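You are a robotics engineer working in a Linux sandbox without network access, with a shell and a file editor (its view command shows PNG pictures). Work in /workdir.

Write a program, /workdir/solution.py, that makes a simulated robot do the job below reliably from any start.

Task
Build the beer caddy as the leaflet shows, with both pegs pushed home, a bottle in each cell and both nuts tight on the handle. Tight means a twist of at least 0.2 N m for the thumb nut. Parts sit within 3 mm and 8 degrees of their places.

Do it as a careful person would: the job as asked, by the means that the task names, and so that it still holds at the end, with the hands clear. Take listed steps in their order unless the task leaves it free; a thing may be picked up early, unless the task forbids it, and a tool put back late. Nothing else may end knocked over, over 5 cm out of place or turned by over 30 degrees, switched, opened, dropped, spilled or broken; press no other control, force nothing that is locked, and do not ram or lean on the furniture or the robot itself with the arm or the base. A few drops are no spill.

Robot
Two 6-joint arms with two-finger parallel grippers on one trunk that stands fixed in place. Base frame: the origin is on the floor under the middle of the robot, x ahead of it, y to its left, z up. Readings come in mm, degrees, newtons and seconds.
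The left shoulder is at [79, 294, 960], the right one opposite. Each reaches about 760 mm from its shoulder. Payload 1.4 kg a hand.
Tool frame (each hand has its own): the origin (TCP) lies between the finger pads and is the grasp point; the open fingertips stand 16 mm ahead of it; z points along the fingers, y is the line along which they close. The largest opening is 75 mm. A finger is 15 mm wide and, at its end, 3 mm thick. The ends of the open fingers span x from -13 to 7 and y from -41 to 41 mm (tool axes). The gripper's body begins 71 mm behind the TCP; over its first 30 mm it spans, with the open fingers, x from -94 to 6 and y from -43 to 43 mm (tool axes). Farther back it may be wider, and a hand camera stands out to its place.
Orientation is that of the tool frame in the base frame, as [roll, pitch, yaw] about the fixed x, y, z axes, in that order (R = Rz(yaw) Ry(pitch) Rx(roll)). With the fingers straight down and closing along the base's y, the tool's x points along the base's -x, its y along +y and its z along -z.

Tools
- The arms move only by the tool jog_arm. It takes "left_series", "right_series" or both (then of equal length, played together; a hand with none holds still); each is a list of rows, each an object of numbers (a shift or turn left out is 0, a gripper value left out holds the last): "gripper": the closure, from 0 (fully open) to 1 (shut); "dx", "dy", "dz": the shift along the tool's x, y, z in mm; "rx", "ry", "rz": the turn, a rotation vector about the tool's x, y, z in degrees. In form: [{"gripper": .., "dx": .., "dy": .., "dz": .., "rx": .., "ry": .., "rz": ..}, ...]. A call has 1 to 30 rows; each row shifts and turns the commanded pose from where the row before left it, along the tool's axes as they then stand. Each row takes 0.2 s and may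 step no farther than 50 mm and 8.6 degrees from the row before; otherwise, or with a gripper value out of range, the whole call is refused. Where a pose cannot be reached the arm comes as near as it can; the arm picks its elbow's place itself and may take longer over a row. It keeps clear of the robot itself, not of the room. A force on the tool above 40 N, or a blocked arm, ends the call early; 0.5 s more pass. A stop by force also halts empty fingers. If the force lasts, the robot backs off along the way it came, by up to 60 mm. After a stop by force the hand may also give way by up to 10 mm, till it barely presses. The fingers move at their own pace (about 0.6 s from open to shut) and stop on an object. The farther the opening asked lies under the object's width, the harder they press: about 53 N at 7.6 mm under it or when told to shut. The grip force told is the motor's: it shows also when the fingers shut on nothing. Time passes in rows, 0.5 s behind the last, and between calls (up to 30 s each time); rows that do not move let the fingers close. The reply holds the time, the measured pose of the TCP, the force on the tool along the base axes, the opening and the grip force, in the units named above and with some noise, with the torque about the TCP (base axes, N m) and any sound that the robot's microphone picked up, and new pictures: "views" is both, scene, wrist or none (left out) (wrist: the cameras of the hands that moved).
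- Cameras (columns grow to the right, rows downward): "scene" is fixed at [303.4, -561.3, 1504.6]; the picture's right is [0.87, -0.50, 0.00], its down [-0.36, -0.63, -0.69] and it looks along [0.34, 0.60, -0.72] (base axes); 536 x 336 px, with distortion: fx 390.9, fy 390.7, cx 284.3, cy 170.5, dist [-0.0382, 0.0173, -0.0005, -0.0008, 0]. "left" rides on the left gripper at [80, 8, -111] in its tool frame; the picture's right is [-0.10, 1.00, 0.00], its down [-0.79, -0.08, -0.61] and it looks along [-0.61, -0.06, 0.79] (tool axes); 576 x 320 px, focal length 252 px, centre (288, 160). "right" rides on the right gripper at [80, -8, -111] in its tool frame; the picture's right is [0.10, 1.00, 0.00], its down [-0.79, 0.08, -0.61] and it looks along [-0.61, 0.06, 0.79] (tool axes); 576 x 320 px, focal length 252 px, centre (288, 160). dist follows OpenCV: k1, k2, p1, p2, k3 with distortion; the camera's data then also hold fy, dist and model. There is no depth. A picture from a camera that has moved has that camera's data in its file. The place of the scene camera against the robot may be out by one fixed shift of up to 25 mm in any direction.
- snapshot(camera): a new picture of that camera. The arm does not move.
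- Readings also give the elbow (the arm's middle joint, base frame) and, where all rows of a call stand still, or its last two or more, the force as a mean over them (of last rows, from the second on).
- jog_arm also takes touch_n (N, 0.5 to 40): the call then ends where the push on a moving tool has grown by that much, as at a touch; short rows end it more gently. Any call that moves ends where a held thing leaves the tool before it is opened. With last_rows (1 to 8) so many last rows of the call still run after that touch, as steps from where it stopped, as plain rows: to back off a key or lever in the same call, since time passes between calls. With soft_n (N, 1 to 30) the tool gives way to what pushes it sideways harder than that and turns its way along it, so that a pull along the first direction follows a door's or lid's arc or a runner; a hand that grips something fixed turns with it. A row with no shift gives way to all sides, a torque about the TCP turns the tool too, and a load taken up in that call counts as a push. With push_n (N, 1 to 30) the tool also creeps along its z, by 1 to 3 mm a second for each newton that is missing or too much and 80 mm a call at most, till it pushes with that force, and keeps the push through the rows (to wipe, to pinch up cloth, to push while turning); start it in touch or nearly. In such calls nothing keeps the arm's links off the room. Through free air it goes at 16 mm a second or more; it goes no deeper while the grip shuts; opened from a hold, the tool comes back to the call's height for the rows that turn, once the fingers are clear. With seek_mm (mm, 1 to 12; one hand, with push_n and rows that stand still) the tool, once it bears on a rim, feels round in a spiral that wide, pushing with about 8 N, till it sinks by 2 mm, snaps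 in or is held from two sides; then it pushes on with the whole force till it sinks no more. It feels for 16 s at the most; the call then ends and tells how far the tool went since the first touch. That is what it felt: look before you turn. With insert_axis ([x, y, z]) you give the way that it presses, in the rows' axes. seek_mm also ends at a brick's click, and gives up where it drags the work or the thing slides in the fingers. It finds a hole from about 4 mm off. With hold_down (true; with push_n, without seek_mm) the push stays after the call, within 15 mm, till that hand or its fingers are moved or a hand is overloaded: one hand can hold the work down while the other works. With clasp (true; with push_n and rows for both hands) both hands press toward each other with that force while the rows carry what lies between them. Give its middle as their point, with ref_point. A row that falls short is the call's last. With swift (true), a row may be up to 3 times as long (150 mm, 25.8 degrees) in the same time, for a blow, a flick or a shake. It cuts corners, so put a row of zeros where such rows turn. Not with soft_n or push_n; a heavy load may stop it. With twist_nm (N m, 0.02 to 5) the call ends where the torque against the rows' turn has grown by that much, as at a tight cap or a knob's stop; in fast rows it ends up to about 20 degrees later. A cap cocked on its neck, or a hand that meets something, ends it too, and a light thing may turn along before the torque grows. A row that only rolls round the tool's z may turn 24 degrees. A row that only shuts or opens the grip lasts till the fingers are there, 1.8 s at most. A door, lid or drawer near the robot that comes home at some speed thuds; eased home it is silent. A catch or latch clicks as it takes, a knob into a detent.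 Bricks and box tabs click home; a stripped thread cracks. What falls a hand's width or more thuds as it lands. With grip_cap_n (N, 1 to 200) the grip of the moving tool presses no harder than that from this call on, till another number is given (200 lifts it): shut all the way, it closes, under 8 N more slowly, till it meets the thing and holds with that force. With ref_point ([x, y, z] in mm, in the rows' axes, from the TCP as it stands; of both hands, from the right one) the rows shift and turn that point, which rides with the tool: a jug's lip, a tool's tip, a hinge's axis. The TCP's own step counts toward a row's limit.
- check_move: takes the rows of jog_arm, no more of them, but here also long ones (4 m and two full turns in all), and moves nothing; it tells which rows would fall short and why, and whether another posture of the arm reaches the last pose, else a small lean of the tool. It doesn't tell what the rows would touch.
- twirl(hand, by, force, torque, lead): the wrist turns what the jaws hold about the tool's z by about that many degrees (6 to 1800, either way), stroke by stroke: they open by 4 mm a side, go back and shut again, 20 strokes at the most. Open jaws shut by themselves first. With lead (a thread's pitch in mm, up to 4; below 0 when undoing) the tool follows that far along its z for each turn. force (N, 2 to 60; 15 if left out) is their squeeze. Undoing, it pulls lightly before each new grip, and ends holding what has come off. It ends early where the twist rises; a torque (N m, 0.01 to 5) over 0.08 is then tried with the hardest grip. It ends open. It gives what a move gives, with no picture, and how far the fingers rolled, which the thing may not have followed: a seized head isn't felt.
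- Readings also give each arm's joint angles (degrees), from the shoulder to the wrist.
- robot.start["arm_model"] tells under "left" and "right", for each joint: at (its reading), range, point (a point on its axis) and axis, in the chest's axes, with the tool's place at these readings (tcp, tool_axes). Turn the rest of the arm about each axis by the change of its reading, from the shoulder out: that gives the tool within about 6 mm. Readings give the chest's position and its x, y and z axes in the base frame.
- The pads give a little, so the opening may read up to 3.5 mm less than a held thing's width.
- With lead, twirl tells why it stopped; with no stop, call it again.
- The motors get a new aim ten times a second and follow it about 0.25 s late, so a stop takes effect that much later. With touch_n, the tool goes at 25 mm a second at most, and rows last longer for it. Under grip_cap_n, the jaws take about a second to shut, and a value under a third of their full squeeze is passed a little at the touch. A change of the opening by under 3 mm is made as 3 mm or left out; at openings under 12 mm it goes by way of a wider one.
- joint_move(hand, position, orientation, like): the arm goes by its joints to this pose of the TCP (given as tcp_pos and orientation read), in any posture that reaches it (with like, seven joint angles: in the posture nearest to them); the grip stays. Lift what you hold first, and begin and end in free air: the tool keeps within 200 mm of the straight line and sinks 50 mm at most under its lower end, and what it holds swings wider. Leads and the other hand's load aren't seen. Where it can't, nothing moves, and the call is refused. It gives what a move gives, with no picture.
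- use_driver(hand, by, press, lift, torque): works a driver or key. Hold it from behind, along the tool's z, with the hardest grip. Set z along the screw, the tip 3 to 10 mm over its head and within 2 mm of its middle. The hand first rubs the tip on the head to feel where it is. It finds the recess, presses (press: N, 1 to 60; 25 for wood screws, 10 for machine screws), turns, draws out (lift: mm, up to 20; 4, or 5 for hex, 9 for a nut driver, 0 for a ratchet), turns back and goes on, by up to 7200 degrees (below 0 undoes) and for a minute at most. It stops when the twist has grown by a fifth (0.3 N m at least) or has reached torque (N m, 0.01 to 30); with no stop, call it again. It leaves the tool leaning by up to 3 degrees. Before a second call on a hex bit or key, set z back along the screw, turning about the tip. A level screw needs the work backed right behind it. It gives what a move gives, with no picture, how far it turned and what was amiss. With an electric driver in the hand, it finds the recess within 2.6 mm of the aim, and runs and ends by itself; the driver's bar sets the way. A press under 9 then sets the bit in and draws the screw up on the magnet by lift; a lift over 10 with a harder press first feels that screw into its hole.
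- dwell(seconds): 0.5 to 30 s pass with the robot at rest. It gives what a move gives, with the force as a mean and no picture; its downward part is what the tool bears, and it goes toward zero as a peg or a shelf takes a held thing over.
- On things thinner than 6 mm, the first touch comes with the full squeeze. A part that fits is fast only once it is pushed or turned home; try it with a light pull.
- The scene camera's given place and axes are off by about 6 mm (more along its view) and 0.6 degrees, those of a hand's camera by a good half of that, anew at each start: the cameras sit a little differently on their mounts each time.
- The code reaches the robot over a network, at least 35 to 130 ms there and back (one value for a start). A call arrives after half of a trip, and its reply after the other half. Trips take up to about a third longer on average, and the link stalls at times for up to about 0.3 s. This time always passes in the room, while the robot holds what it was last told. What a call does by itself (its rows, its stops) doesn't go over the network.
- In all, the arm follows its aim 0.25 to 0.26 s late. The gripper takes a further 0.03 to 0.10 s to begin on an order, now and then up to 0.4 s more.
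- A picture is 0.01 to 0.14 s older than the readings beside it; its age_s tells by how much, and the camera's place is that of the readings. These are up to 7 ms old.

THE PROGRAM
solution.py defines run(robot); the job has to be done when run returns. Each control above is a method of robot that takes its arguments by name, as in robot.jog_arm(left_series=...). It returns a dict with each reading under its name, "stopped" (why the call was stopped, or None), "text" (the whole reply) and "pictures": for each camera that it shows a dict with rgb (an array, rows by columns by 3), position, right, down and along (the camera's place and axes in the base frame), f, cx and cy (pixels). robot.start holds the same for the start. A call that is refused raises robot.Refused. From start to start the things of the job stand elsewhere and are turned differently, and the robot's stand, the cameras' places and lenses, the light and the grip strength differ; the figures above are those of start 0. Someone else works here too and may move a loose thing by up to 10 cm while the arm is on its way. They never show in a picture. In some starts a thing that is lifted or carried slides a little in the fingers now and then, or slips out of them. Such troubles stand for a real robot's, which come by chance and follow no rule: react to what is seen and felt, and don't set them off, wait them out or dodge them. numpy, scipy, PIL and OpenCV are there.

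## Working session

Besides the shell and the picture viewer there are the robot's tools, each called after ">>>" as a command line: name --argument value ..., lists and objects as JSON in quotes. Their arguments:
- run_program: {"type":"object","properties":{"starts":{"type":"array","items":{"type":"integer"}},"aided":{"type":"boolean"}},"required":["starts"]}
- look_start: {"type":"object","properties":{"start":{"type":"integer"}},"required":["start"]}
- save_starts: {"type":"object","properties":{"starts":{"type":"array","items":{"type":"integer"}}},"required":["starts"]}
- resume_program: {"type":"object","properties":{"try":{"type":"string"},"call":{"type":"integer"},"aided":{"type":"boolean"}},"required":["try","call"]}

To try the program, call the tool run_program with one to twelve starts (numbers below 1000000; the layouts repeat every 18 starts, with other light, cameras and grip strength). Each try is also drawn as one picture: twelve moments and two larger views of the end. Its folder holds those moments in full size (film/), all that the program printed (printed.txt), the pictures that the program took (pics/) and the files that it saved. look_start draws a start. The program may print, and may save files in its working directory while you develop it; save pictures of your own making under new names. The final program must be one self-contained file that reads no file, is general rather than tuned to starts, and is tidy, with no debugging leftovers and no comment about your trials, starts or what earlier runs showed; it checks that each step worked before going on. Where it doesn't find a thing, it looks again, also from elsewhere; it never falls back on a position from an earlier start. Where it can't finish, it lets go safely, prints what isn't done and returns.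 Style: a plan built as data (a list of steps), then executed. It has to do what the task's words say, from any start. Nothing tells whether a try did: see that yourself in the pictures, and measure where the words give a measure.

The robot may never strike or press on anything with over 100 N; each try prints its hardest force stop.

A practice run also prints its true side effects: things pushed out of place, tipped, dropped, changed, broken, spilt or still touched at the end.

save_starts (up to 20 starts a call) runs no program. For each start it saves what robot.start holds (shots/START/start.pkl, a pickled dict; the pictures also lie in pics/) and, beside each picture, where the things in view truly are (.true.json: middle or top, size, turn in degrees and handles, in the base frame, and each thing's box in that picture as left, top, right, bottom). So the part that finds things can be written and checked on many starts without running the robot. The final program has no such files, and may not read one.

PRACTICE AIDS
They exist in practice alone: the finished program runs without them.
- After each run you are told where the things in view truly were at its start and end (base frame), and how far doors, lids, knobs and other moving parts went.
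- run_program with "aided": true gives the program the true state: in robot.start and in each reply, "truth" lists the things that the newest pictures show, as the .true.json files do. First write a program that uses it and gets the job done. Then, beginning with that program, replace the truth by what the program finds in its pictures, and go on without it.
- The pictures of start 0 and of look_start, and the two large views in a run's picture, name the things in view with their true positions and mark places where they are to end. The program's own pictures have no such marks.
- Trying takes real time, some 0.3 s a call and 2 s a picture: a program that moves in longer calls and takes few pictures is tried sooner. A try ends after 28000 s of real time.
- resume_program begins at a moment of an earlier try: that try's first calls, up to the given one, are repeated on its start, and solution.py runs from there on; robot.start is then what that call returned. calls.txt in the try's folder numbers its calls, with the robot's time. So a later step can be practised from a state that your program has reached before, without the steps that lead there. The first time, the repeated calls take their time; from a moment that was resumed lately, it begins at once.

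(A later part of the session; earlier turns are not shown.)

```bash
cd /workdir && cat src/pa_fitting.py src/pb_finishing.py src/pc_plan.py
```

```text
# ---------------------------------------------------------------- leading parts into their seats

# How a part is led in. It goes corner first: lead is that corner. profile has rows of (mm still to go,
# dip of the x side, dip of the y side, yaw), from where it is let go back to where it sets out;
# gates are where it may catch on a rim.
Course = namedtuple("Course", "lead profile gates")
COURSES = {
    "end board": Course((6, 40, 0), [(0, 0, 0, 0), (8, 0, 0, 0), (17, 6, 3, 0), (40, 6, 3, 0)], (20,)),
    "peg": Course((0, 0, 0), [(22, 0, 0, 0), (58, 0, 0, 0)], (38,)),
    "slat": Course((64.5, 4, 0), [(0, 0, 0, 0), (70, 0, 0, 0), (79, 1.5, 7, 0), (104, 1.5, 7, 0)], (84,)),
    "notched divider": Course((59.5, 3, 0), [(0, 0, 0, 0), (1, 0, 0, 0), (6, 1.2, 7, 0), (14, 1.2, 7, 0),
                                             (66, 1.2, 0, 0), (76, 1.2, 0, 16), (100, 1.2, 0, 16)], (80, 8)),
    "forked divider": Course((0, 3, 32), [(23, 0, 5.5, 0), (69, 0, 5.5, 0), (80, 0, 5.5, 28), (100, 0, 5.5, 46)], (64, 32)),
    "bottle": Course((27, 0, 0), [(0, 0, 0, 0), (54, 0, 0, 0), (62, 3, 0, 0), (92, 3, 0, 0)], (72, 64)),
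    "handle": Course((66, 0, 0), [(0, 0, 0, 0), (14, 0, 0, 0), (23, 2.5, 0, 0), (52, 2.5, 0, 0)], (32, 26)),
    "nut": Course((0, 0, 0), [(9, 0, 0, 0), (36, 0, 0, 0)], (16,)),
}
MATTERS = {"peg": [1, 1, 1, 0, 0, 0], "nut": [1, 1, 1, 0.3, 0.3, 0], "bottle": [0.6, 0.6, 0.6, 0.6, 0.6, 0]}
LEEWAY = {"peg": 30, "nut": 15}  # mm by which these may still be off their places once they are let go
WOBBLE = np.array([0.15, 0.15, 0.03, 0.15, 0.5, 0.1])  # of a board in its mortise, along its own axes


class Way:
    """The poses, in the floor's frame, through which a part goes to its seat."""

    def __init__(self, seat, pose, signs=(1, 1, 1)):
        self.seat, self.home, self.signs, self.course = seat, pose, np.array(signs), COURSES[seat.kind]
        self.lead = np.array(self.course.lead) * [*signs[:2], 1]
        self.levels, *self.angles = np.array(self.course.profile, float).T
        self.start, self.end = self.levels[-1], self.levels[0]
        self.strays = np.zeros((2, 3))  # how far the rim at each gate stands off its place

    def pose(self, togo, shift=np.zeros(3), swing=0.0):
        dip_x, dip_y, yaw = self.signs * [np.interp(togo, self.levels, column) for column in self.angles]
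        dipped = frame(self.lead, rot("z", swing) @ rot("y", dip_x) @ rot("x", -dip_y)) @ frame(-self.lead)
        stray = self.strays[sum(togo < gate - 4.5 for gate in self.course.gates[:-1])]
        return shifted(self.home @ flat(0, 0, 0, yaw) @ dipped, shift + stray - togo * self.seat.way)

    def togo(self, pose):
        return float((apply(self.home, self.lead) - apply(pose, self.lead)) @ self.seat.way)


class Fitter(Bench):
    """Brings parts to the caddy and fits them."""

    def on_floor(self, thing):
        return inv(self.world.pose(self.floor)) @ self.world.pose(thing)

    def tool_to(self, thing, pose):
        """The tool's pose that has a held thing at a pose in the floor's frame."""
        return self.world.pose(self.floor) @ pose @ inv(thing.pose)

    def occupant(self, seat):
        """The part that has been put on a seat, if any."""
        return next((thing for thing in members(self.world, self.floor)[1:]
                     if thing.kind == seat.kind and norm(thing.pose[:2, 3] - seat.pose[:2, 3]) < 30), None)

    def touched(self, mm=0.7):
        """Allows that a touch has shifted the caddy and rocked its boards."""
        for floor in self.world.all("floor"):
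            unsettle(self.world, floor, mm)
        for board in self.world.all("end board"):
            if board.seat:
                self.world.loosen(board, WOBBLE * min(mm / 0.7, 1), self.world.pose(board))

    def aim_at_studs(self, way):
        """Leads a way to the tips of the studs as they stand, since the boards may lean."""
        tips = [apply(board.pose, (0, 0, 237)) for board in self.world.all("end board")]
        tips.sort(key=lambda tip: norm(tip - apply(way.home, way.lead)))
        way.strays = np.array([(x - np.copysign(66, x), y, 0) for x, y, _ in tips])

    def best_way(self, hand, thing, seat):
        """Of the like ways in which a held thing may go in, the one that leaves the arm most room."""
        world, room = self.world, gripper_room(self.world, hand, seat.kind)
        home = on_caddy(room, world.pose(self.floor), seat, inv(thing.pose), 1.0).pose
        if home is None:
            raise NoWay(f"the {hand} hand can't bring the {seat.kind} to its place as it holds it")

        def cost(way):
            joints = [world.joints_to(hand, self.tool_to(thing, way.pose(togo))) for togo in way.levels]
            return sum(4 / max(joint_room(q) + 2, 0.1) + 6 / max(room.clearance(q) + 2, 0.1) for q in joints)

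        return min((Way(seat, home, signs) for signs in itertools.product((1, -1), repeat=3)), key=cost)

    def doubt_of(self, thing, point):
        """How far off (mm) a thing may stand from where it is thought to be on the caddy; also what counts in that."""
        weights = np.array([1, 1, 0.6, 0.3, 0.3, 0.8]) * MATTERS.get(thing.kind, 1)
        return np.sqrt(np.diag(self.world.doubt(thing, self.floor, point)) @ weights ** 2 / 3), weights

    def watch(self, hand, thing, way):
        """Looks until it is known closely how a held thing stands to the caddy; gives the hand that sees it best."""
        world, eye = self.world, hand
        tools = [self.tool_to(thing, way.pose(togo)) for togo in (way.seat.entry, way.end)]
        others = [world.joints[hand]] + [world.joints_to(hand, tool) for tool in tools + [backed(tools[-1])]]
        self.look(hand, [thing])
        for _ in range(4):
            point = apply(world.pose(thing), way.lead)
            doubt, weights = self.doubt_of(thing, point)
            if doubt < 0.3:
                break
            eye = other(hand)
            views = Outlook(world, eye, others=others).on_pair(thing, members(world, self.floor), point, weights)
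            self.view_from(eye, views, [thing])
        return eye

    def lead_to(self, hand, thing, way, togo, free=True):
        """Moves a held thing along its way, without force."""
        levels = np.linspace(way.togo(self.on_floor(thing)), togo, 5)[1:]
        self.arms.line(hand, *(self.tool_to(thing, way.pose(level)) for level in levels), mm=6, free=free)

    def press(self, hand, thing, way, steps):
        """Leads a held thing through steps of (mm to go, shift, swing, force); gives how far it has yet to go."""
        world, turn = self.world, self.world.pose(self.floor)[:3, :3]
        point = thing.pose[:3, 3]
        joints = [world.joints_to(hand, self.tool_to(thing, way.pose(*step[:3]))) for step in steps]
        self.arms.send({hand: self.arms.steer(hand, joints, [(point, turn @ step[3]) for step in steps])[0]})
        return way.togo(self.on_floor(thing))

    def lead_in(self, hand, thing, way):
        """Advances a held thing, feeling round wherever it catches; tells whether it got to its place."""
        seat, still = way.seat, np.zeros(3)
        across = np.linalg.svd(seat.way[None])[2][1:]
        togo, stride, effort = way.togo(self.on_floor(thing)), 4.0, 0
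        while effort < 6:
            if togo < way.end + 2:
                return True
            goal = max([togo - stride, way.end - 1.5] + [gate - 4 for gate in way.course.gates if gate < togo - 1])
            if effort == 0:
                levels = np.linspace(togo, goal, int((togo - goal) / 3) + 3)[1:]
                steps = [(level, still, 0, 0.5 * seat.way) for level in levels]
            else:
                goal, force = togo - 2, (1 + 0.3 * effort) * seat.way
                steps = [(goal, 0.6 * effort * side, 0.4 * effort * np.sin(0.3 * turn), force + 0.25 * effort * side)
                         for turn in range(1, 21) for side in [ring(1, 8)[turn % 8] @ across]]
                steps += [(goal, still, 0, force)]
            before, togo = togo, self.press(hand, thing, way, steps + steps[-1:])
            went = before - togo > max(0.5 * (before - goal), 2 if effort else 0)
            stride, effort = (min(2 * stride, 20), 0) if went else (4.0, effort + 1)
        return togo < way.end + 3

    def centre(self, hand, thing, way, eye):
        """Sets a held thing in the middle of the play that it has at its seat."""
        for _ in range(3):
            if norm((self.on_floor(thing) - way.home)[:2, 3]) < 1.0:
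                return
            self.arms.settle(hand, self.tool_to(thing, way.pose(1.0)), 0.7, 2)
            self.look(eye, [thing])
            log('   centre',self.on_floor(thing)[:3,3]-way.home[:3,3])

    def fit(self, hand, thing, seat):
        """Carries a held thing to its seat, lines it up by eye and leads it in."""
        world, arms = self.world, self.arms
        way = self.best_way(hand, thing, seat)
        tools = [self.tool_to(thing, way.pose(togo)) for togo in (way.start, seat.entry, way.end)]
        self.reach(hand, tools + [backed(tools[-1])])
        for _ in range(3):
            world.loosen(thing, SLID, arms.tool(hand))
            eye = self.watch(hand, thing, way)
            for gap in (8, 3):
                self.lead_to(hand, thing, way, seat.entry + gap)
                self.look(eye, [thing])
                if seat.kind in ("handle", "nut"):
                    self.aim_at_studs(way)
            arms.settle(hand, self.tool_to(thing, way.pose(seat.entry + 2)), 0.8)
            done = self.lead_in(hand, thing, way)
            self.touched()
            world.loosen(thing, SLID, arms.tool(hand))
            self.look(eye, [thing])
            if done and way.togo(self.on_floor(thing)) < way.end + 4:
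                if seat.kind == "bottle":
                    self.centre(hand, thing, way, eye)
                return way
            self.lead_to(hand, thing, way, way.start, free=False)
        raise Changed(f"the {thing.kind} does not go into its place")

    def leave(self, hand, thing, way):
        """Lets go of a thing at its seat."""
        pose = way.pose(way.end) if thing.kind in ("peg", "nut") else way.home
        self.world.put(thing, self.floor, pose, spread(0.3, z=0.5, tilt=0.7, yaw=0.3) + 1.5 * np.abs([*way.seat.way, 0, 0, 0]))
        thing.seat = way.seat
        self.let_go(hand, thing.kind)

    def check(self, thing, pose, within=2.5):
        """Looks until it has seen that a thing on the caddy lies so near to a place."""
        seen, unseen = 0.0, 0.0
        for count, eye in enumerate(HANDS * 3):
            if count >= 2:
                self.face(thing, eye)
            agreement, outline = self.look(eye, [thing]).get(thing, (0, 0))
            seen, unseen = seen + outline * (agreement > 0.45), unseen + outline * (agreement < 0.2)
            log('   check',thing.kind,eye,'%.2f %.0f'%(agreement,outline),thing.pose[:3,3]-pose[:3,3])
            if count and seen > 8 and norm(thing.pose[:3, 3] - pose[:3, 3]) < within:
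                return
        if unseen > 40 + 5 * seen:
            self.lose(thing)
        raise Changed(f"the {thing.kind} is not seen at its place")

    def fetch(self, seats):
        """Takes a part for the first of the seats; loose things are put out of its way, the caddy is moved if need be."""
        world, seat = self.world, seats[0]
        for _ in range(12):
            self.find(seat.kind)
            site, things = world.pose(self.floor), stock(world, seat.kind)
            moves = moves_to(world, seat, site, things)
            if moves and not moves[0].take.blockers + moves[0].give.blockers:
                self.take(moves[0])
                return moves[0].hand
            uses = moves_to(world, seat, site, [None], ignore=things)
            if moves:
                tools = moves[0].take.tools + moves[0].give.tools
                self.park((moves[0].take.blockers + moves[0].give.blockers)[0], hand_bodies(moves[0].hand, seat.kind, tools))
            elif uses and is_loose(things[0]):
                self.park(min(things, key=lambda thing: norm(world.pose(thing)[:2, 3] - arm_base(uses[0].hand)[:2])), uses=uses)
            else:
                self.move_caddy(seats)
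        raise NoWay(f"no way was found to bring the {seat.kind} to its place")

    def add(self, seats):
        """Fits a part to the first of the seats."""
        world, seat = self.world, seats[0]
        if not self.occupant(seat):
            hand = next((hand for hand in HANDS if world.held(hand)), None) or self.fetch(seats)
            self.leave(hand, world.held(hand), self.fit(hand, world.held(hand), seat))
        self.check(self.occupant(seat), seat.pose, LEEWAY.get(seat.kind, 2.5))


# ---------------------------------------------------------------- pressing parts home and tightening the nuts

TIGHT = 0.2  # N m; a nut counts as tight once the twists read on it exceed this by as much again in all


class Builder(Fitter):
    """Adds the steps that need force."""

    def line_up(self, seats, pegs):
        """Brings shut fingers before the pegs' heads, a hand for each seat; gives their moves."""
        world, arms = self.world, self.arms
        for _ in range(8):
            moves = [move for seat in seats for move in moves_to(world, seat, world.pose(self.floor), [None], ignore=pegs)[:1]]
            blocked = [move for move in moves if move.give.blockers]
            if len(moves) < len(seats):
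                self.move_caddy(seats)
            elif blocked:
                self.park(blocked[0].give.blockers[0], hand_bodies(blocked[0].hand, "push", blocked[0].give.tools))
            else:
                break
        else:
            raise NoWay("the hands have no room to push")

        def tool(seat, move, togo):
            return world.pose(self.floor) @ short_of(seat, togo) @ move.grip

        for seat, move in zip(seats, moves):
            if move is moves[0]:
                self.reach(move.hand, [tool(seat, move, togo) for togo in (seat.entry + 22, 0)], 0)
            else:
                arms.travel(move.hand, world.joints_to(move.hand, tool(seat, move, seat.entry + 22)), 0)
            for _ in range(2):
                self.look(move.hand)
                arms.settle(move.hand, tool(seat, move, seat.entry + 18), 1.5, 2)
        return moves

    def push(self, seats):
        """Pushes pegs in until nothing gives. One hand may only push lightly; two press firmly against each other."""
        world, arms, pegs = self.world, self.arms, [self.occupant(seat._replace(kind="peg")) for seat in seats]
        moves, floor = self.line_up(seats, pegs), world.pose(self.floor)
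        hands, homes = [move.hand for move in moves], [floor @ seat.pose @ move.grip for seat, move in zip(seats, moves)]
        spots = [apply(inv(move.grip), (-30, 0, 0)) for move in moves]
        ways, trims = np.array([floor[:3, :3] @ seat.way for seat in seats]), np.zeros((len(seats), 3))

        def errors():
            return np.array([apply(home, spot) - apply(arms.tool(hand), spot) for hand, home, spot in zip(hands, homes, spots)])

        def togo():
            return (errors() * ways).sum(1)

        def press(forces):
            trims[:] = np.clip(trims + 0.4 * (errors() - togo()[:, None] * ways), -5, 5)
            goals = [shifted(home, shift) for home, shift in zip(homes, trims - (togo()[:, None] - 3) * ways)]
            arms.send({hand: arms.steer(hand, [world.joints_to(hand, goal)] * len(forces),
                                        [(spot, force * way) for force in forces])[0]
                       for hand, goal, spot, way in zip(hands, goals, spots, ways)})

        for force in (1, 2, 3):
            before = np.inf
            while before - 1.5 > togo().mean() > -5 * len(seats):
                before = togo().mean()
                press([force] * 3)
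                log('      push',force,togo(),*map(arms.force,hands))
        if len(seats) > 1:
            press([4, 6, 8, 10, 10, 10, 10, 7, 4, 2, 2])
            log('      push',togo(),*map(arms.force,hands))
        for peg, seat, left in zip(pegs, seats, togo() * (len(seats) < 2)):
            world.put(peg, self.floor, short_of(seat, max(left, 1)), spread(4, 0.3, z=0.3, tilt=0.7, yaw=0.5))
        arms.send({hand: list(np.linspace(arms.aim[hand], world.joints[hand], 4)) for hand in hands})
        self.touched(2.0)
        for hand, way in zip(hands, ways):
            arms.line(hand, shifted(arms.tool(hand), -12 * way), mm=4, free=False)
            arms.withdraw(hand)
        for peg, seat in zip(pegs, seats):
            self.check(peg, seat.pose, 1.8 if len(seats) > 1 else LEEWAY["peg"])

    def peg(self, seats):
        """Starts a peg in its hole; then does the pushes that come next among the seats."""
        self.add(seats)
        pushes = list(itertools.takewhile(lambda seat: seat.kind == "push", seats[1:]))
        if not all(self.occupant(seat._replace(kind="peg")) for seat in pushes):
            self.turn_round(seats)
            raise Changed("the first peg has come out")
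        self.push(pushes)

    def turn_round(self, seats):
        """Turns the caddy end for end, so that the right hand gets at the other peg's hole."""
        if self.occupant(PEG_SEAT):
            self.rename_ends()
        self.move_caddy(seats[:7], seats[7:])

    def turn_nut(self, hand, nut, tools):
        """Leads the shut hand through the poses of a stroke, a few at a time; yields the twist (N m) each time.

        It shows both in the torque reading and in how far the soft wrist trails. The pads soon roll
        off a tight nut, so a stroke begins with single poses and ends once they have."""
        world, arms = self.world, self.arms
        down = apply(inv(tools[0]), world.pose(nut)[:3, 3]), -1.5 * UP
        for part in np.split(tools, [1, 2, 3, *range(4, len(tools) - 1, 3)])[1:]:
            if not holds("nut", world.opening[hand]):
                return
            joints = [world.joints_to(hand, tool) for tool in [*part, part[-1]]]
            try:
                arms.send({hand: arms.steer(hand, joints, [down] * len(joints))[0]})
            except Stopped:
                return
            trailing = STIFFNESS[5] * (difference(part[-1], arms.tool(hand))[1][2] - 0.6)
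            log('      twist %.2f %.2f'%(trailing,arms.reply[hand + "_ft_torque"][2]),arms.force(hand),difference(part[-1], arms.tool(hand))[0],world.opening[hand])
            yield (trailing + arms.reply[hand + "_ft_torque"][2]) / 2

    def tighten(self, seats):
        """Turns a nut down its stud, stroke by stroke, until it is tight on the handle."""
        world, arms, nut = self.world, self.arms, self.occupant(seats[0])
        stroke, opening = stroke_round(world, nut), HANDLING["nut"].width + HANDLING["nut"].play
        if stroke is None:
            self.move_caddy(seats)
            raise Changed("no hand could turn the nut")
        hand, grip, turns = stroke
        hole = world.all("handle")[0].pose @ inv(HANDLE_SEAT.pose)
        hole = min((apply(hole, seat.pose[:3, 3]) for seat in NUT_SEATS), key=lambda place: norm(place - nut.pose[:3, 3]))
        world.put(nut, self.floor, flat(*hole[:2], nut.pose[2, 3]), spread(0.3, z=1.0, tilt=0.5))
        log('stroke',hand,tilt_of(grip),turns)

        def tools(step=7.2):
            return [flat(*world.pose(nut)[:3, 3], turn) @ grip for turn in np.arange(turns[0], turns[-1] - 1, -step)]

        self.reach(hand, [backed(tools()[0], 25)] + tools(30), opening)
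        surplus = 0.0
        for count in range(60):
            for mm in (15, 0)[count > 0:]:
                world.loosen(nut, [0, 0, 0.5, 0, 0, 0])
                self.look(hand, [nut])
                arms.settle(hand, backed(tools()[0], mm), 1.5, 2)
            log('   nut',self.on_floor(nut)[:3,3],difference(tools(10)[0], arms.tool(hand))[0])
            arms.grip(hand, 0)
            for twist in self.turn_nut(hand, nut, tools()):
                surplus += max(twist - TIGHT, 0)
                if surplus > TIGHT:
                    break
            arms.grip(hand, opening)
            self.touched(0.3)
            if surplus > TIGHT:
                arms.withdraw(hand)
                return self.check(nut, seats[0].pose, 3.0)
            reached = np.argmin([norm(difference(tool, arms.tool(hand))[1]) for tool in tools(8)])
            arms.follow(hand, [world.joints_to(hand, tool) for tool in tools(8)[reached::-1]], free=False)
        raise Trouble("the nut does not get tight")

    def recover(self, kind=None):
        """After a mishap: draws the hands back, looks afresh and sets down what is not of the kind needed next."""
        for hand in HANDS:
            self.check_grip(hand)
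        self.touched(2.0)
        for hand in HANDS:
            self.arms.withdraw(hand)
            self.look(hand)
        for thing in filter(None, map(self.world.held, HANDS)):
            if thing.kind != kind:
                self.park(thing)

    def carry_out(self, step, seats):
        """Does a step, trying again after each mishap; tells whether it is done."""
        for attempt in range(8):
            try:
                if attempt:
                    self.recover(seats[0].kind if attempt % 3 else None)
                step.action(self, seats)
                return True
            except (Trouble, self.arms.robot.Refused) as trouble:
                print(f"{step.title}: {trouble}")
        return False

    def clear_hands(self):
        """Sets down what is still held and takes both hands away from the work."""
        for hand in HANDS:
            for action in (self.recover, functools.partial(self.rest, hand)):
                with contextlib.suppress(Trouble, self.arms.robot.Refused):
                    action()


# ---------------------------------------------------------------- the plan

# A step: its title, what does it, and the seats that it serves; the action also gets the seats of the later steps.
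Step = namedtuple("Step", "title action seats")
PLAN = [
    Step("slide the floor within reach of both arms", lambda builder, seats: builder.move_caddy(seats[:4], seats[4:]), []),
    *(Step("stand an end board in the floor", Builder.add, [seat]) for seat in BOARD_SEATS),
    Step("push the first peg in", Builder.peg, [PEG_SEAT, PUSHES[1]]),
    Step("turn the caddy round", Builder.turn_round, []),
    Step("push the second peg in and press both home", Builder.peg, [PEG_SEAT, *PUSHES]),
    *(Step("slide a slat into the grooves", Builder.add, [seat]) for seat in SLAT_SEATS),
    Step("stand the notched divider in its slot", Builder.add, [NOTCHED_SEAT]),
    Step("cross it with the forked divider", Builder.add, [FORKED_SEAT]),
    *(Step("put a bottle into a cell", Builder.add, [seat]) for seat in BOTTLE_SEATS),
    Step("lay the handle over the studs", Builder.add, [HANDLE_SEAT]),
    *(Step("set a nut on its stud", Builder.add, [seat]) for seat in NUT_SEATS),
    *(Step("screw a nut tight", Builder.tighten, [seat]) for seat in NUT_SEATS),
    Step("make sure that the first nut is still tight", Builder.tighten, NUT_SEATS[:1]),
]


def seats_from(number):
    return [seat for step in PLAN[number:] for seat in step.seats]


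def run(robot):
    builder = Builder(robot)
    for number, step in enumerate(PLAN):
        if not builder.carry_out(step, seats_from(number)):
            print("Not done: " + "; ".join(step.title for step in PLAN[number:]))
            break
    builder.clear_hands()
```

```bash
cd /workdir && cat src/p8_handling.py 
```

```text
# ---------------------------------------------------------------- how each part is held and where it goes

def pinch(x, y, tip_z, yaw, pitch):
    """The tool's pose that has the pads' ends at (x, y) and the lowest fingertip at tip_z."""
    turn = pointing(yaw, pitch)
    place = np.array([x, y, 0.0]) - 9 * turn[:, 2]
    place[2] = tip_z - (FINGER_TIP @ turn.T)[:, 2].min()
    return frame(place, turn)


def peg_pinch(yaw, pitch):
    """One finger on the end of the peg's head, the other on its shoulder, just over the shaft."""
    return backed(frame((-19, 0, 0), pointing(yaw, pitch)), 20.5)


def peg_push(dip, swing, roll):
    """The foremost spot of the shut fingertips on the end of the peg's head."""
    turn = rot("x", swing) @ pointing(0, 90 - dip) @ rot("z", roll)
    ahead = SHUT_TIP @ turn[0]
    return frame((-30, 0, 0) - turn @ SHUT_TIP[ahead > ahead.max() - 0.8].mean(0), turn)


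# width: between the fingers; play: how much wider they open; rise: the lift that frees the part;
# turns: the turns about z that leave it the same; grips: (cost, the tool's pose in the part's frame);
# spares: more grips, which serve only to move it about on the bench.
Handling = namedtuple("Handling", "width play rise turns grips spares", defaults=[[]])
ROUND = tuple(range(0, 360, 15))
SHUT_TIP = np.vstack([FINGER_TIP[:4], FINGER_TIP[:4] * [1, -1, 1]])
HANDLING = {
    "floor": Handling(19.6, 8, 0, (0, 180), [
        (pitch / 100, pinch(82.2, 0, 10, yaw, pitch)) for yaw in (90, 270) for pitch in (10, 25, 38, 48)]),
    "end board": Handling(12, 18, 45, (0,), [
        (pitch / 100, pinch(0, 0, 172, yaw, pitch)) for yaw in (90, 270) for pitch in (25, 35, 45, 55, 70, 85)]),
    "peg": Handling(22, 14, 35, (0,), [
        (abs(pitch - 32) / 60, peg_pinch(yaw, pitch)) for yaw in (90, 270) for pitch in (10, 20, 30, 40)], [
        (0.3 + pitch / 100, pinch(-19, 0, -6, yaw, pitch)) for yaw in (0, 180) for pitch in (10, 28, 43)]),
    "push": Handling(0, 0, 0, (0,), [
        (dip / 40 + abs(swing) / 150, peg_push(dip, swing, roll))
        for dip in (40, 55, 68) for swing in (-40, -20, 0, 20, 40) for roll in range(-135, 136, 45)]),
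    "slat": Handling(8, 16, 40, (0, 180), [
        (abs(pitch - 15) / 60, pinch(-x, 0, 57, 0, pitch)) for pitch, x in ((0, 44), (10, 28), (20, 12), (27, 0))]),
    "notched divider": Handling(6, 16, 40, (0, 180), [
        (pitch / 60, pinch(x, 0, 57, 0, pitch)) for pitch in (0, 10, 20, 30) for x in (-20, 20)]),
    "forked divider": Handling(6, 16, 40, (0, 180), [
        (pitch / 60, pinch(-x, 0, 51, 0, pitch)) for pitch, x in ((0, 44), (10, 28), (20, 12))]),
    "bottle": Handling(30, 20, 35, ROUND, [
        (abs(pitch - 45) / 100, pinch(0, 0, 150, 0, pitch)) for pitch in (30, 45, 60, 72)]),
    "handle": Handling(26, 18, 35, (0, 180), [
        (pitch / 100, pinch(0, 0, 3, 0, pitch)) for pitch in (5, 15, 25, 35, 43)], [
        (0.6 + pitch / 100, pinch(x, 0, 3, 0, pitch)) for x in (-50, 50) for pitch in (10, 28, 43)]),
    "nut": Handling(25, 18, 35, ROUND, [
        (pitch / 60, pinch(-1, 0, 3.5, 0, pitch)) for pitch in (5, 15, 25, 35, 43)]),
}

# A place on the caddy: the part's pose in the floor's frame, the way in which it goes in, how far
# from its place it first meets the caddy, how far from its place it is let go, and the hands for it.
Seat = namedtuple("Seat", "kind pose way entry release hands", defaults=[HANDS])
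BOARD_SEATS = [Seat("end board", flat(66 * end, 0, 4, 90 + 90 * end), -UP, 20, 0) for end in (-1, 1)]
PEG_SEAT = Seat("peg", flat(-84, 0, 14), np.array([1, 0, 0]), 38, 22, ["right"])
PUSHES = [Seat("push", flat(84 * end, 0, 14, 90 + 90 * end), np.array([-end, 0, 0]), 14, 0, [hand])
          for end, hand in zip((1, -1), HANDS)]
SLAT_SEATS = [Seat("slat", flat(0, 64.6 * side, 24), -UP, 84, 0) for side in (-1, 1)]
NOTCHED_SEAT = Seat("notched divider", flat(0, 0, 16, 90), -UP, 80, 0)
FORKED_SEAT = Seat("forked divider", flat(0, 0, 24), -UP, 64, 48)
BOTTLE_SEATS = [Seat("bottle", flat(31.5 * end, 31.8 * side, 24), -UP, 72, 0) for side in (-1, 1) for end in (-1, 1)]
HANDLE_SEAT = Seat("handle", flat(0, 0, 209), -UP, 32, 0)
NUT_SEATS = [Seat("nut", flat(66 * end, 0, 225), -UP, 16, 8) for end in (-1, 1)]

# One way to do half of a move: the tool's poses, and the part's pose with the turn that was chosen.
Half = namedtuple("Half", "cost blockers pose tools")
Move = namedtuple("Move", "cost hand thing grip take give")


def holds(kind, opening):
    """Whether fingers that have shut to this opening have such a part between them."""
    width = HANDLING[kind].width
    return min(0.72 * width, width - 4) < opening < width + 2


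def short_of(seat, mm):
    """The part's pose, in the floor's frame, while it has still so far to go."""
    return shifted(seat.pose, -mm * seat.way)


def best_half(room, poses, tools_for, margin=4.0):
    """The cheapest of some like poses of a part; tools_for gives the tool's poses for one of them."""
    def spare(pose):
        return min(joint_room(room.world.joints_to(room.hand, tool)) for tool in tools_for(pose))

    def twist(pose):
        joints = room.world.joints_to(room.hand, tools_for(pose)[0])
        return (abs(joints[5]) + abs(joints[4] - 90)) / 300

    best = Half(np.inf, [], None, None)
    for pose in sorted((pose for pose in poses if spare(pose) >= margin - 1.5), key=twist):
        if twist(pose) + 0.45 < best.cost:
            cost, blockers = room.judge(tools_for(pose), margin)
            best = min(best, Half(cost + twist(pose), blockers, pose, tools_for(pose)), key=lambda half: half.cost)
    return best


def alike(kind, pose):
    return [pose @ flat(0, 0, 0, turn) for turn in HANDLING[kind].turns]


def on_bench(room, kind, pose, grip):
    """The best way to take a part from this pose with this grip, or to set it down there."""
    rise = HANDLING[kind].rise
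    return best_half(room, alike(kind, pose), lambda at: [backed(at @ grip), at @ grip, raised(at @ grip, rise)])


def on_caddy(room, floor, seat, grip, margin=4.0):
    """The best way to lead a part to its seat with this grip."""
    def tools_for(pose):
        tools = [floor @ shifted(pose, -mm * seat.way) @ grip
                 for mm in (seat.entry + 20, (seat.entry + seat.release) / 2, seat.release)]
        return tools + [backed(tools[-1], 25)]

    return best_half(room, alike(seat.kind, seat.pose), tools_for, margin)


def gripper_room(world, hand, kind, **room):
    handling = HANDLING[kind]
    return Room(world, hand, handling.width + handling.play, loaded=False, others=(), **room)


def stock(world, kind):
    """The parts of a kind that are not yet on the caddy."""
    return [thing for thing in world.all(kind) if thing.seat is None]


def moves_to(world, seat, floor_pose, things, **room):
    """The ways to take one of these things to a seat, cheapest first; for None, only the way in counts."""
    moves = []
    for hand in seat.hands:
        space = gripper_room(world, hand, seat.kind, **room)
        for cost, grip in HANDLING[seat.kind].grips:
            give = on_caddy(space, floor_pose, seat, grip)
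            for thing in things if give.cost < np.inf else ():
                space.overlook(thing)
                take = Half(0, [], None, []) if thing is None else on_bench(space, seat.kind, world.pose(thing), grip)
                space.overlook(None)
                blockers = [blocker for blocker in give.blockers if blocker is not thing]
                total = cost + take.cost + give.cost - 3 * (len(give.blockers) - len(blockers))
                moves.append(Move(total, hand, thing, grip, take, give._replace(blockers=blockers)))
    return sorted((move for move in moves if move.cost < np.inf), key=lambda move: move.cost)


def rehearse(world, floor, site, seats):
    """Seat by seat, the moves that there would be if the caddy stood at a site with nothing loose about."""
    caddy = members(world, floor)
    built = [(thing.shape, site @ inv(world.pose(floor)) @ world.pose(thing)) for thing in caddy if thing.kind != "peg"]
    gone = caddy + [thing for thing in world.things if is_loose(thing)]
    for seat in seats:
        racked = [thing for thing in stock(world, seat.kind) if thing not in gone]
        moves = moves_to(world, seat, site, racked or [None], ignore=gone, extra=built)
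        yield moves
        gone = gone + [move.thing for move in moves[:1]]
        if seat.kind not in ("peg", "push"):
            built = built + [(SHAPES[seat.kind], site @ seat.pose)]


def hand_bodies(hand, kind, tools):
    handling = HANDLING[kind]
    return [(shape, tool @ pose) for tool in tools
            for shape, pose in gripper_bodies(hand, handling.width + handling.play)]


def sites_for(world, floor, seats):
    """Places for the caddy, best first, from which most of the next seats can be served."""
    caddy, now, found = members(world, floor), world.pose(floor), []
    others = [thing for thing in world.things if thing not in caddy]
    solids, loose = Solids([(thing.shape, world.pose(thing)) for thing in others]), list(map(is_loose, others))
    nearest, rack = max(world.bench[0, 3] + WORKTOP[0, 0] + 85, 350), world.bench[1, 3]

    def judge(site, bonus=0.0):
        close = solids.gaps(apply(site, skin(floor.shape, 11.0))) < 14
        if not (close & ~np.array(loose)).any():
            costs = [moves[0].cost for moves in itertools.takewhile(len, rehearse(world, floor, site, seats))]
            cost = sum(costs) + 4 * (len(seats) - len(costs)) + 3 * (len(costs) < len(seats)) + 0.3 * close.sum()
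            if costs:
                found.append((cost + norm(site[:3, 3] - now[:3, 3]) / 300 - bonus, site))

    def site_at(x, y, yaw):
        return flat(max(x, nearest), min(y, rack - 212), BENCH_Z, yaw)

    judge(now, 0.3 * len(seats))
    for turn in range(150):
        if turn < 24 or len(found) < 4:
            judge(site_at(*[nearest + 15, rack - 240, 122] + (1 + turn / 40) * world.random.uniform(-1, 1, 3) * [40, 50, 20]))
    for _ in range(24 * bool(found)):
        best = sorted(found, key=lambda entry: entry[0])[world.random.integers(min(2, len(found)))][1]
        judge(site_at(*[*best[:2, 3], yaw_of(best)] + world.random.normal(size=3) * [12, 12, 5]))
    return [site for _, site in sorted(found, key=lambda entry: entry[0])]


def slides_between(world, floor, start, site):
    """The ways to slide the caddy from one site to another, held by a board or by the wall beyond an empty mortise."""
    built = {thing: inv(world.pose(floor)) @ world.pose(thing) for thing in members(world, floor)}
    boards, moves = [thing for thing in built if thing.kind == "end board"], []
    others = [thing for thing in world.things if thing not in built]
    solids = Solids([(thing.shape, world.pose(thing)) for thing in others])
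    points = np.vstack(skins([(thing.shape, pose) for thing, pose in built.items()]))
    shift, turn = site[:3, 3] - start[:3, 3], wrap(yaw_of(site) - yaw_of(start))
    turns = [turn + more for more in ((0,) if boards else (-180, 0, 180)) if abs(turn + more) < 130]
    for turn, lead in itertools.product(turns, (1.0, 2.0, 0.5)):
        path = [frame(start[:3, 3] + share ** (1 / lead) * shift, rot("z", share * turn) @ start[:3, :3])
                for share in np.linspace(0, 1, 9)]
        gaps = np.array([solids.gaps(apply(pose, points)) for pose in path])
        swept = [thing for thing, gap in zip(others, gaps.T) if gap[1:].min() < min(12, gap[0] - 1)]
        if not all(map(is_loose, swept)):
            continue
        for hand, thing in itertools.product(HANDS, boards or [floor]):
            room = gripper_room(world, hand, thing.kind, ignore=list(built))
            rest = [(part.shape, start @ pose) for part, pose in built.items() if part is not thing]
            alone = gripper_room(world, hand, thing.kind, ignore=world.things, extra=rest)
            for (cost, grip), held in itertools.product(HANDLING[thing.kind].grips, alike(thing.kind, built[thing])):
                tools = [pose @ held @ grip for pose in path]
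                tools = [backed(tools[0])] + tools + [backed(tools[-1])]
                reach, blockers = room.judge(tools)
                rolls = [world.joints_to(hand, tool)[5] for tool in tools]
                if reach < np.inf and alone.judge(tools[:2])[0] < np.inf and np.abs(np.diff(rolls)).max() < 60:
                    blockers = blockers + [blocker for blocker in swept if blocker not in blockers]
                    cost += reach + 3 * len(swept) + abs(turn) / 200 + 0.1 * (lead != 1)
                    take = Half(0, blockers, start @ held, tools)
                    moves.append(Move(cost, hand, thing, grip, take, Half(0, [], path, tools)))
    return sorted(moves, key=lambda move: move.cost)


def route_to(world, floor, sites):
    """The stops by which the caddy can be slid to one of some sites: that site, and one before it if need be."""
    now, random, routes = world.pose(floor), world.random, []
    for site in sites[:16]:
        if np.allclose(site, now):
            return []
        if slides_between(world, floor, now, site):
            return [site]
    for turn in range(200 * bool(sites)):
        site = sites[random.integers(min(len(sites), 1 + turn // 20))]
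        angle = wrap(yaw_of(site) - yaw_of(now))
        angle -= 360 * np.sign(angle) * (abs(angle) > 110 and turn % 2)
        place = (now[:2, 3] + site[:2, 3]) / 2 + random.normal(size=2) * min(20 + turn / 2, 60) - (0, 20)
        stop = flat(max(place[0], site[0, 3]), place[1], BENCH_Z, yaw_of(now) + random.uniform(0.35, 0.65) * angle)
        first = slides_between(world, floor, now, stop)
        second = first and slides_between(world, floor, stop, site)
        if second:
            routes.append((first[0].cost + second[0].cost, [stop, site]))
        if len(routes) >= 6:
            break
    return min(routes, key=lambda route: route[0])[1] if routes else None


def takes_of(room, thing, pose):
    """The first halves of all moves by which a hand can take a thing from a pose on the bench."""
    handling = HANDLING[thing.kind]
    return [Move(cost + take.cost, room.hand, thing, grip, take, None) for cost, grip in handling.grips + handling.spares
            for take in [on_bench(room, thing.kind, pose, grip)] if take.cost < np.inf]


def parking_for(world, thing, taboo, uses, needed):
    """A move that sets a thing down clear of the taboo bodies, where one of its later moves can take it.

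    uses are those moves; needed tells that the thing is moved for their sake alone, if only
    to where their hand can fetch it. Of a thing that is in a hand, only the second half counts."""
    kind, pose, random = thing.kind, world.pose(thing), world.random
    rooms = {hand: gripper_room(world, hand, kind, ignore=[thing]) for hand in HANDS}
    takes = [Move(0, hand, thing, inv(thing.pose), None, None) for hand in HANDS if world.held(hand) is thing]
    takes = takes or [move for hand in HANDS for move in takes_of(rooms[hand], thing, pose)]
    takes.sort(key=lambda move: move.cost)
    strangers = [hand for hand in HANDS if any(use.hand == hand for use in uses) and all(move.hand != hand for move in takes)]
    things, taboo = Solids(rooms["left"].bodies[:-1]), Solids(list(taboo) + [(TRUNK, frame())])
    points, (low, high) = skin(thing.shape, 11.0), WORKTOP + [(25, 0), (0, 0)]
    best, tried = Move(np.inf, *[None] * 5), 0
    for turn in range(4000 * bool(takes)):
        spot = world.bench @ flat(*random.uniform(low, high), -points[:, 2].min(), random.uniform(0, 360))
        placed = apply(spot, points)
        if (apply(inv(world.bench), placed)[:, 0].min() < low[0] or things.gaps(placed).min() < 32 - turn / 250
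                or taboo.gaps(placed).min() < 14):
            continue
        gives = [move._replace(cost=move.cost + give.cost + norm(spot[:3, 3] - pose[:3, 3]) / 1000, give=give)
                 for move in takes[:8] if move.cost + 0.9 < best.cost
                 for give in [on_bench(rooms[move.hand], kind, spot, move.grip)] if not give.blockers]
        move = min(gives, key=lambda move: move.cost, default=best)
        if move.cost + 0.45 < best.cost:
            later = [use.cost - uses[0].cost + on_bench(rooms[use.hand], kind, spot, use.grip).cost for use in uses[:6]]
            later += [3.5 + relay.cost for hand in strangers for relay in takes_of(rooms[hand], thing, spot)]
            best = min(best, move._replace(cost=move.cost + min(later + [np.inf if needed else 5.0])),
                       key=lambda move: move.cost)
        tried += 1
        if tried > 80 and best.cost < np.inf or tried > 600:
            break
    return best if best.cost < np.inf else None


def stroke_round(world, nut):
    """The hand, the grip and the tool's turns, in clockwise order, of the best stroke that turns a nut."""
    place, found = world.pose(nut)[:3, 3], []
    for hand in HANDS:
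        room = gripper_room(world, hand, "nut", ignore=[nut] + world.all("handle"))
        for cost, grip in HANDLING["nut"].grips:
            turns, costs = [], []
            for turn in range(180, -181, -10):
                tool = flat(*place, turn) @ grip
                costs = costs[-13:] + [room.judge([raised(tool, -7), backed(tool, 25)], 6.0)[0]]
                turns = turns[-13:] + [turn] if costs[-1] < np.inf else []
                if len(turns) > 4:
                    found.append((cost + np.mean(costs[-len(turns):]) + 40 / len(turns), hand, grip, turns))
    return min(found, key=lambda entry: entry[0])[1:] if found else None
```

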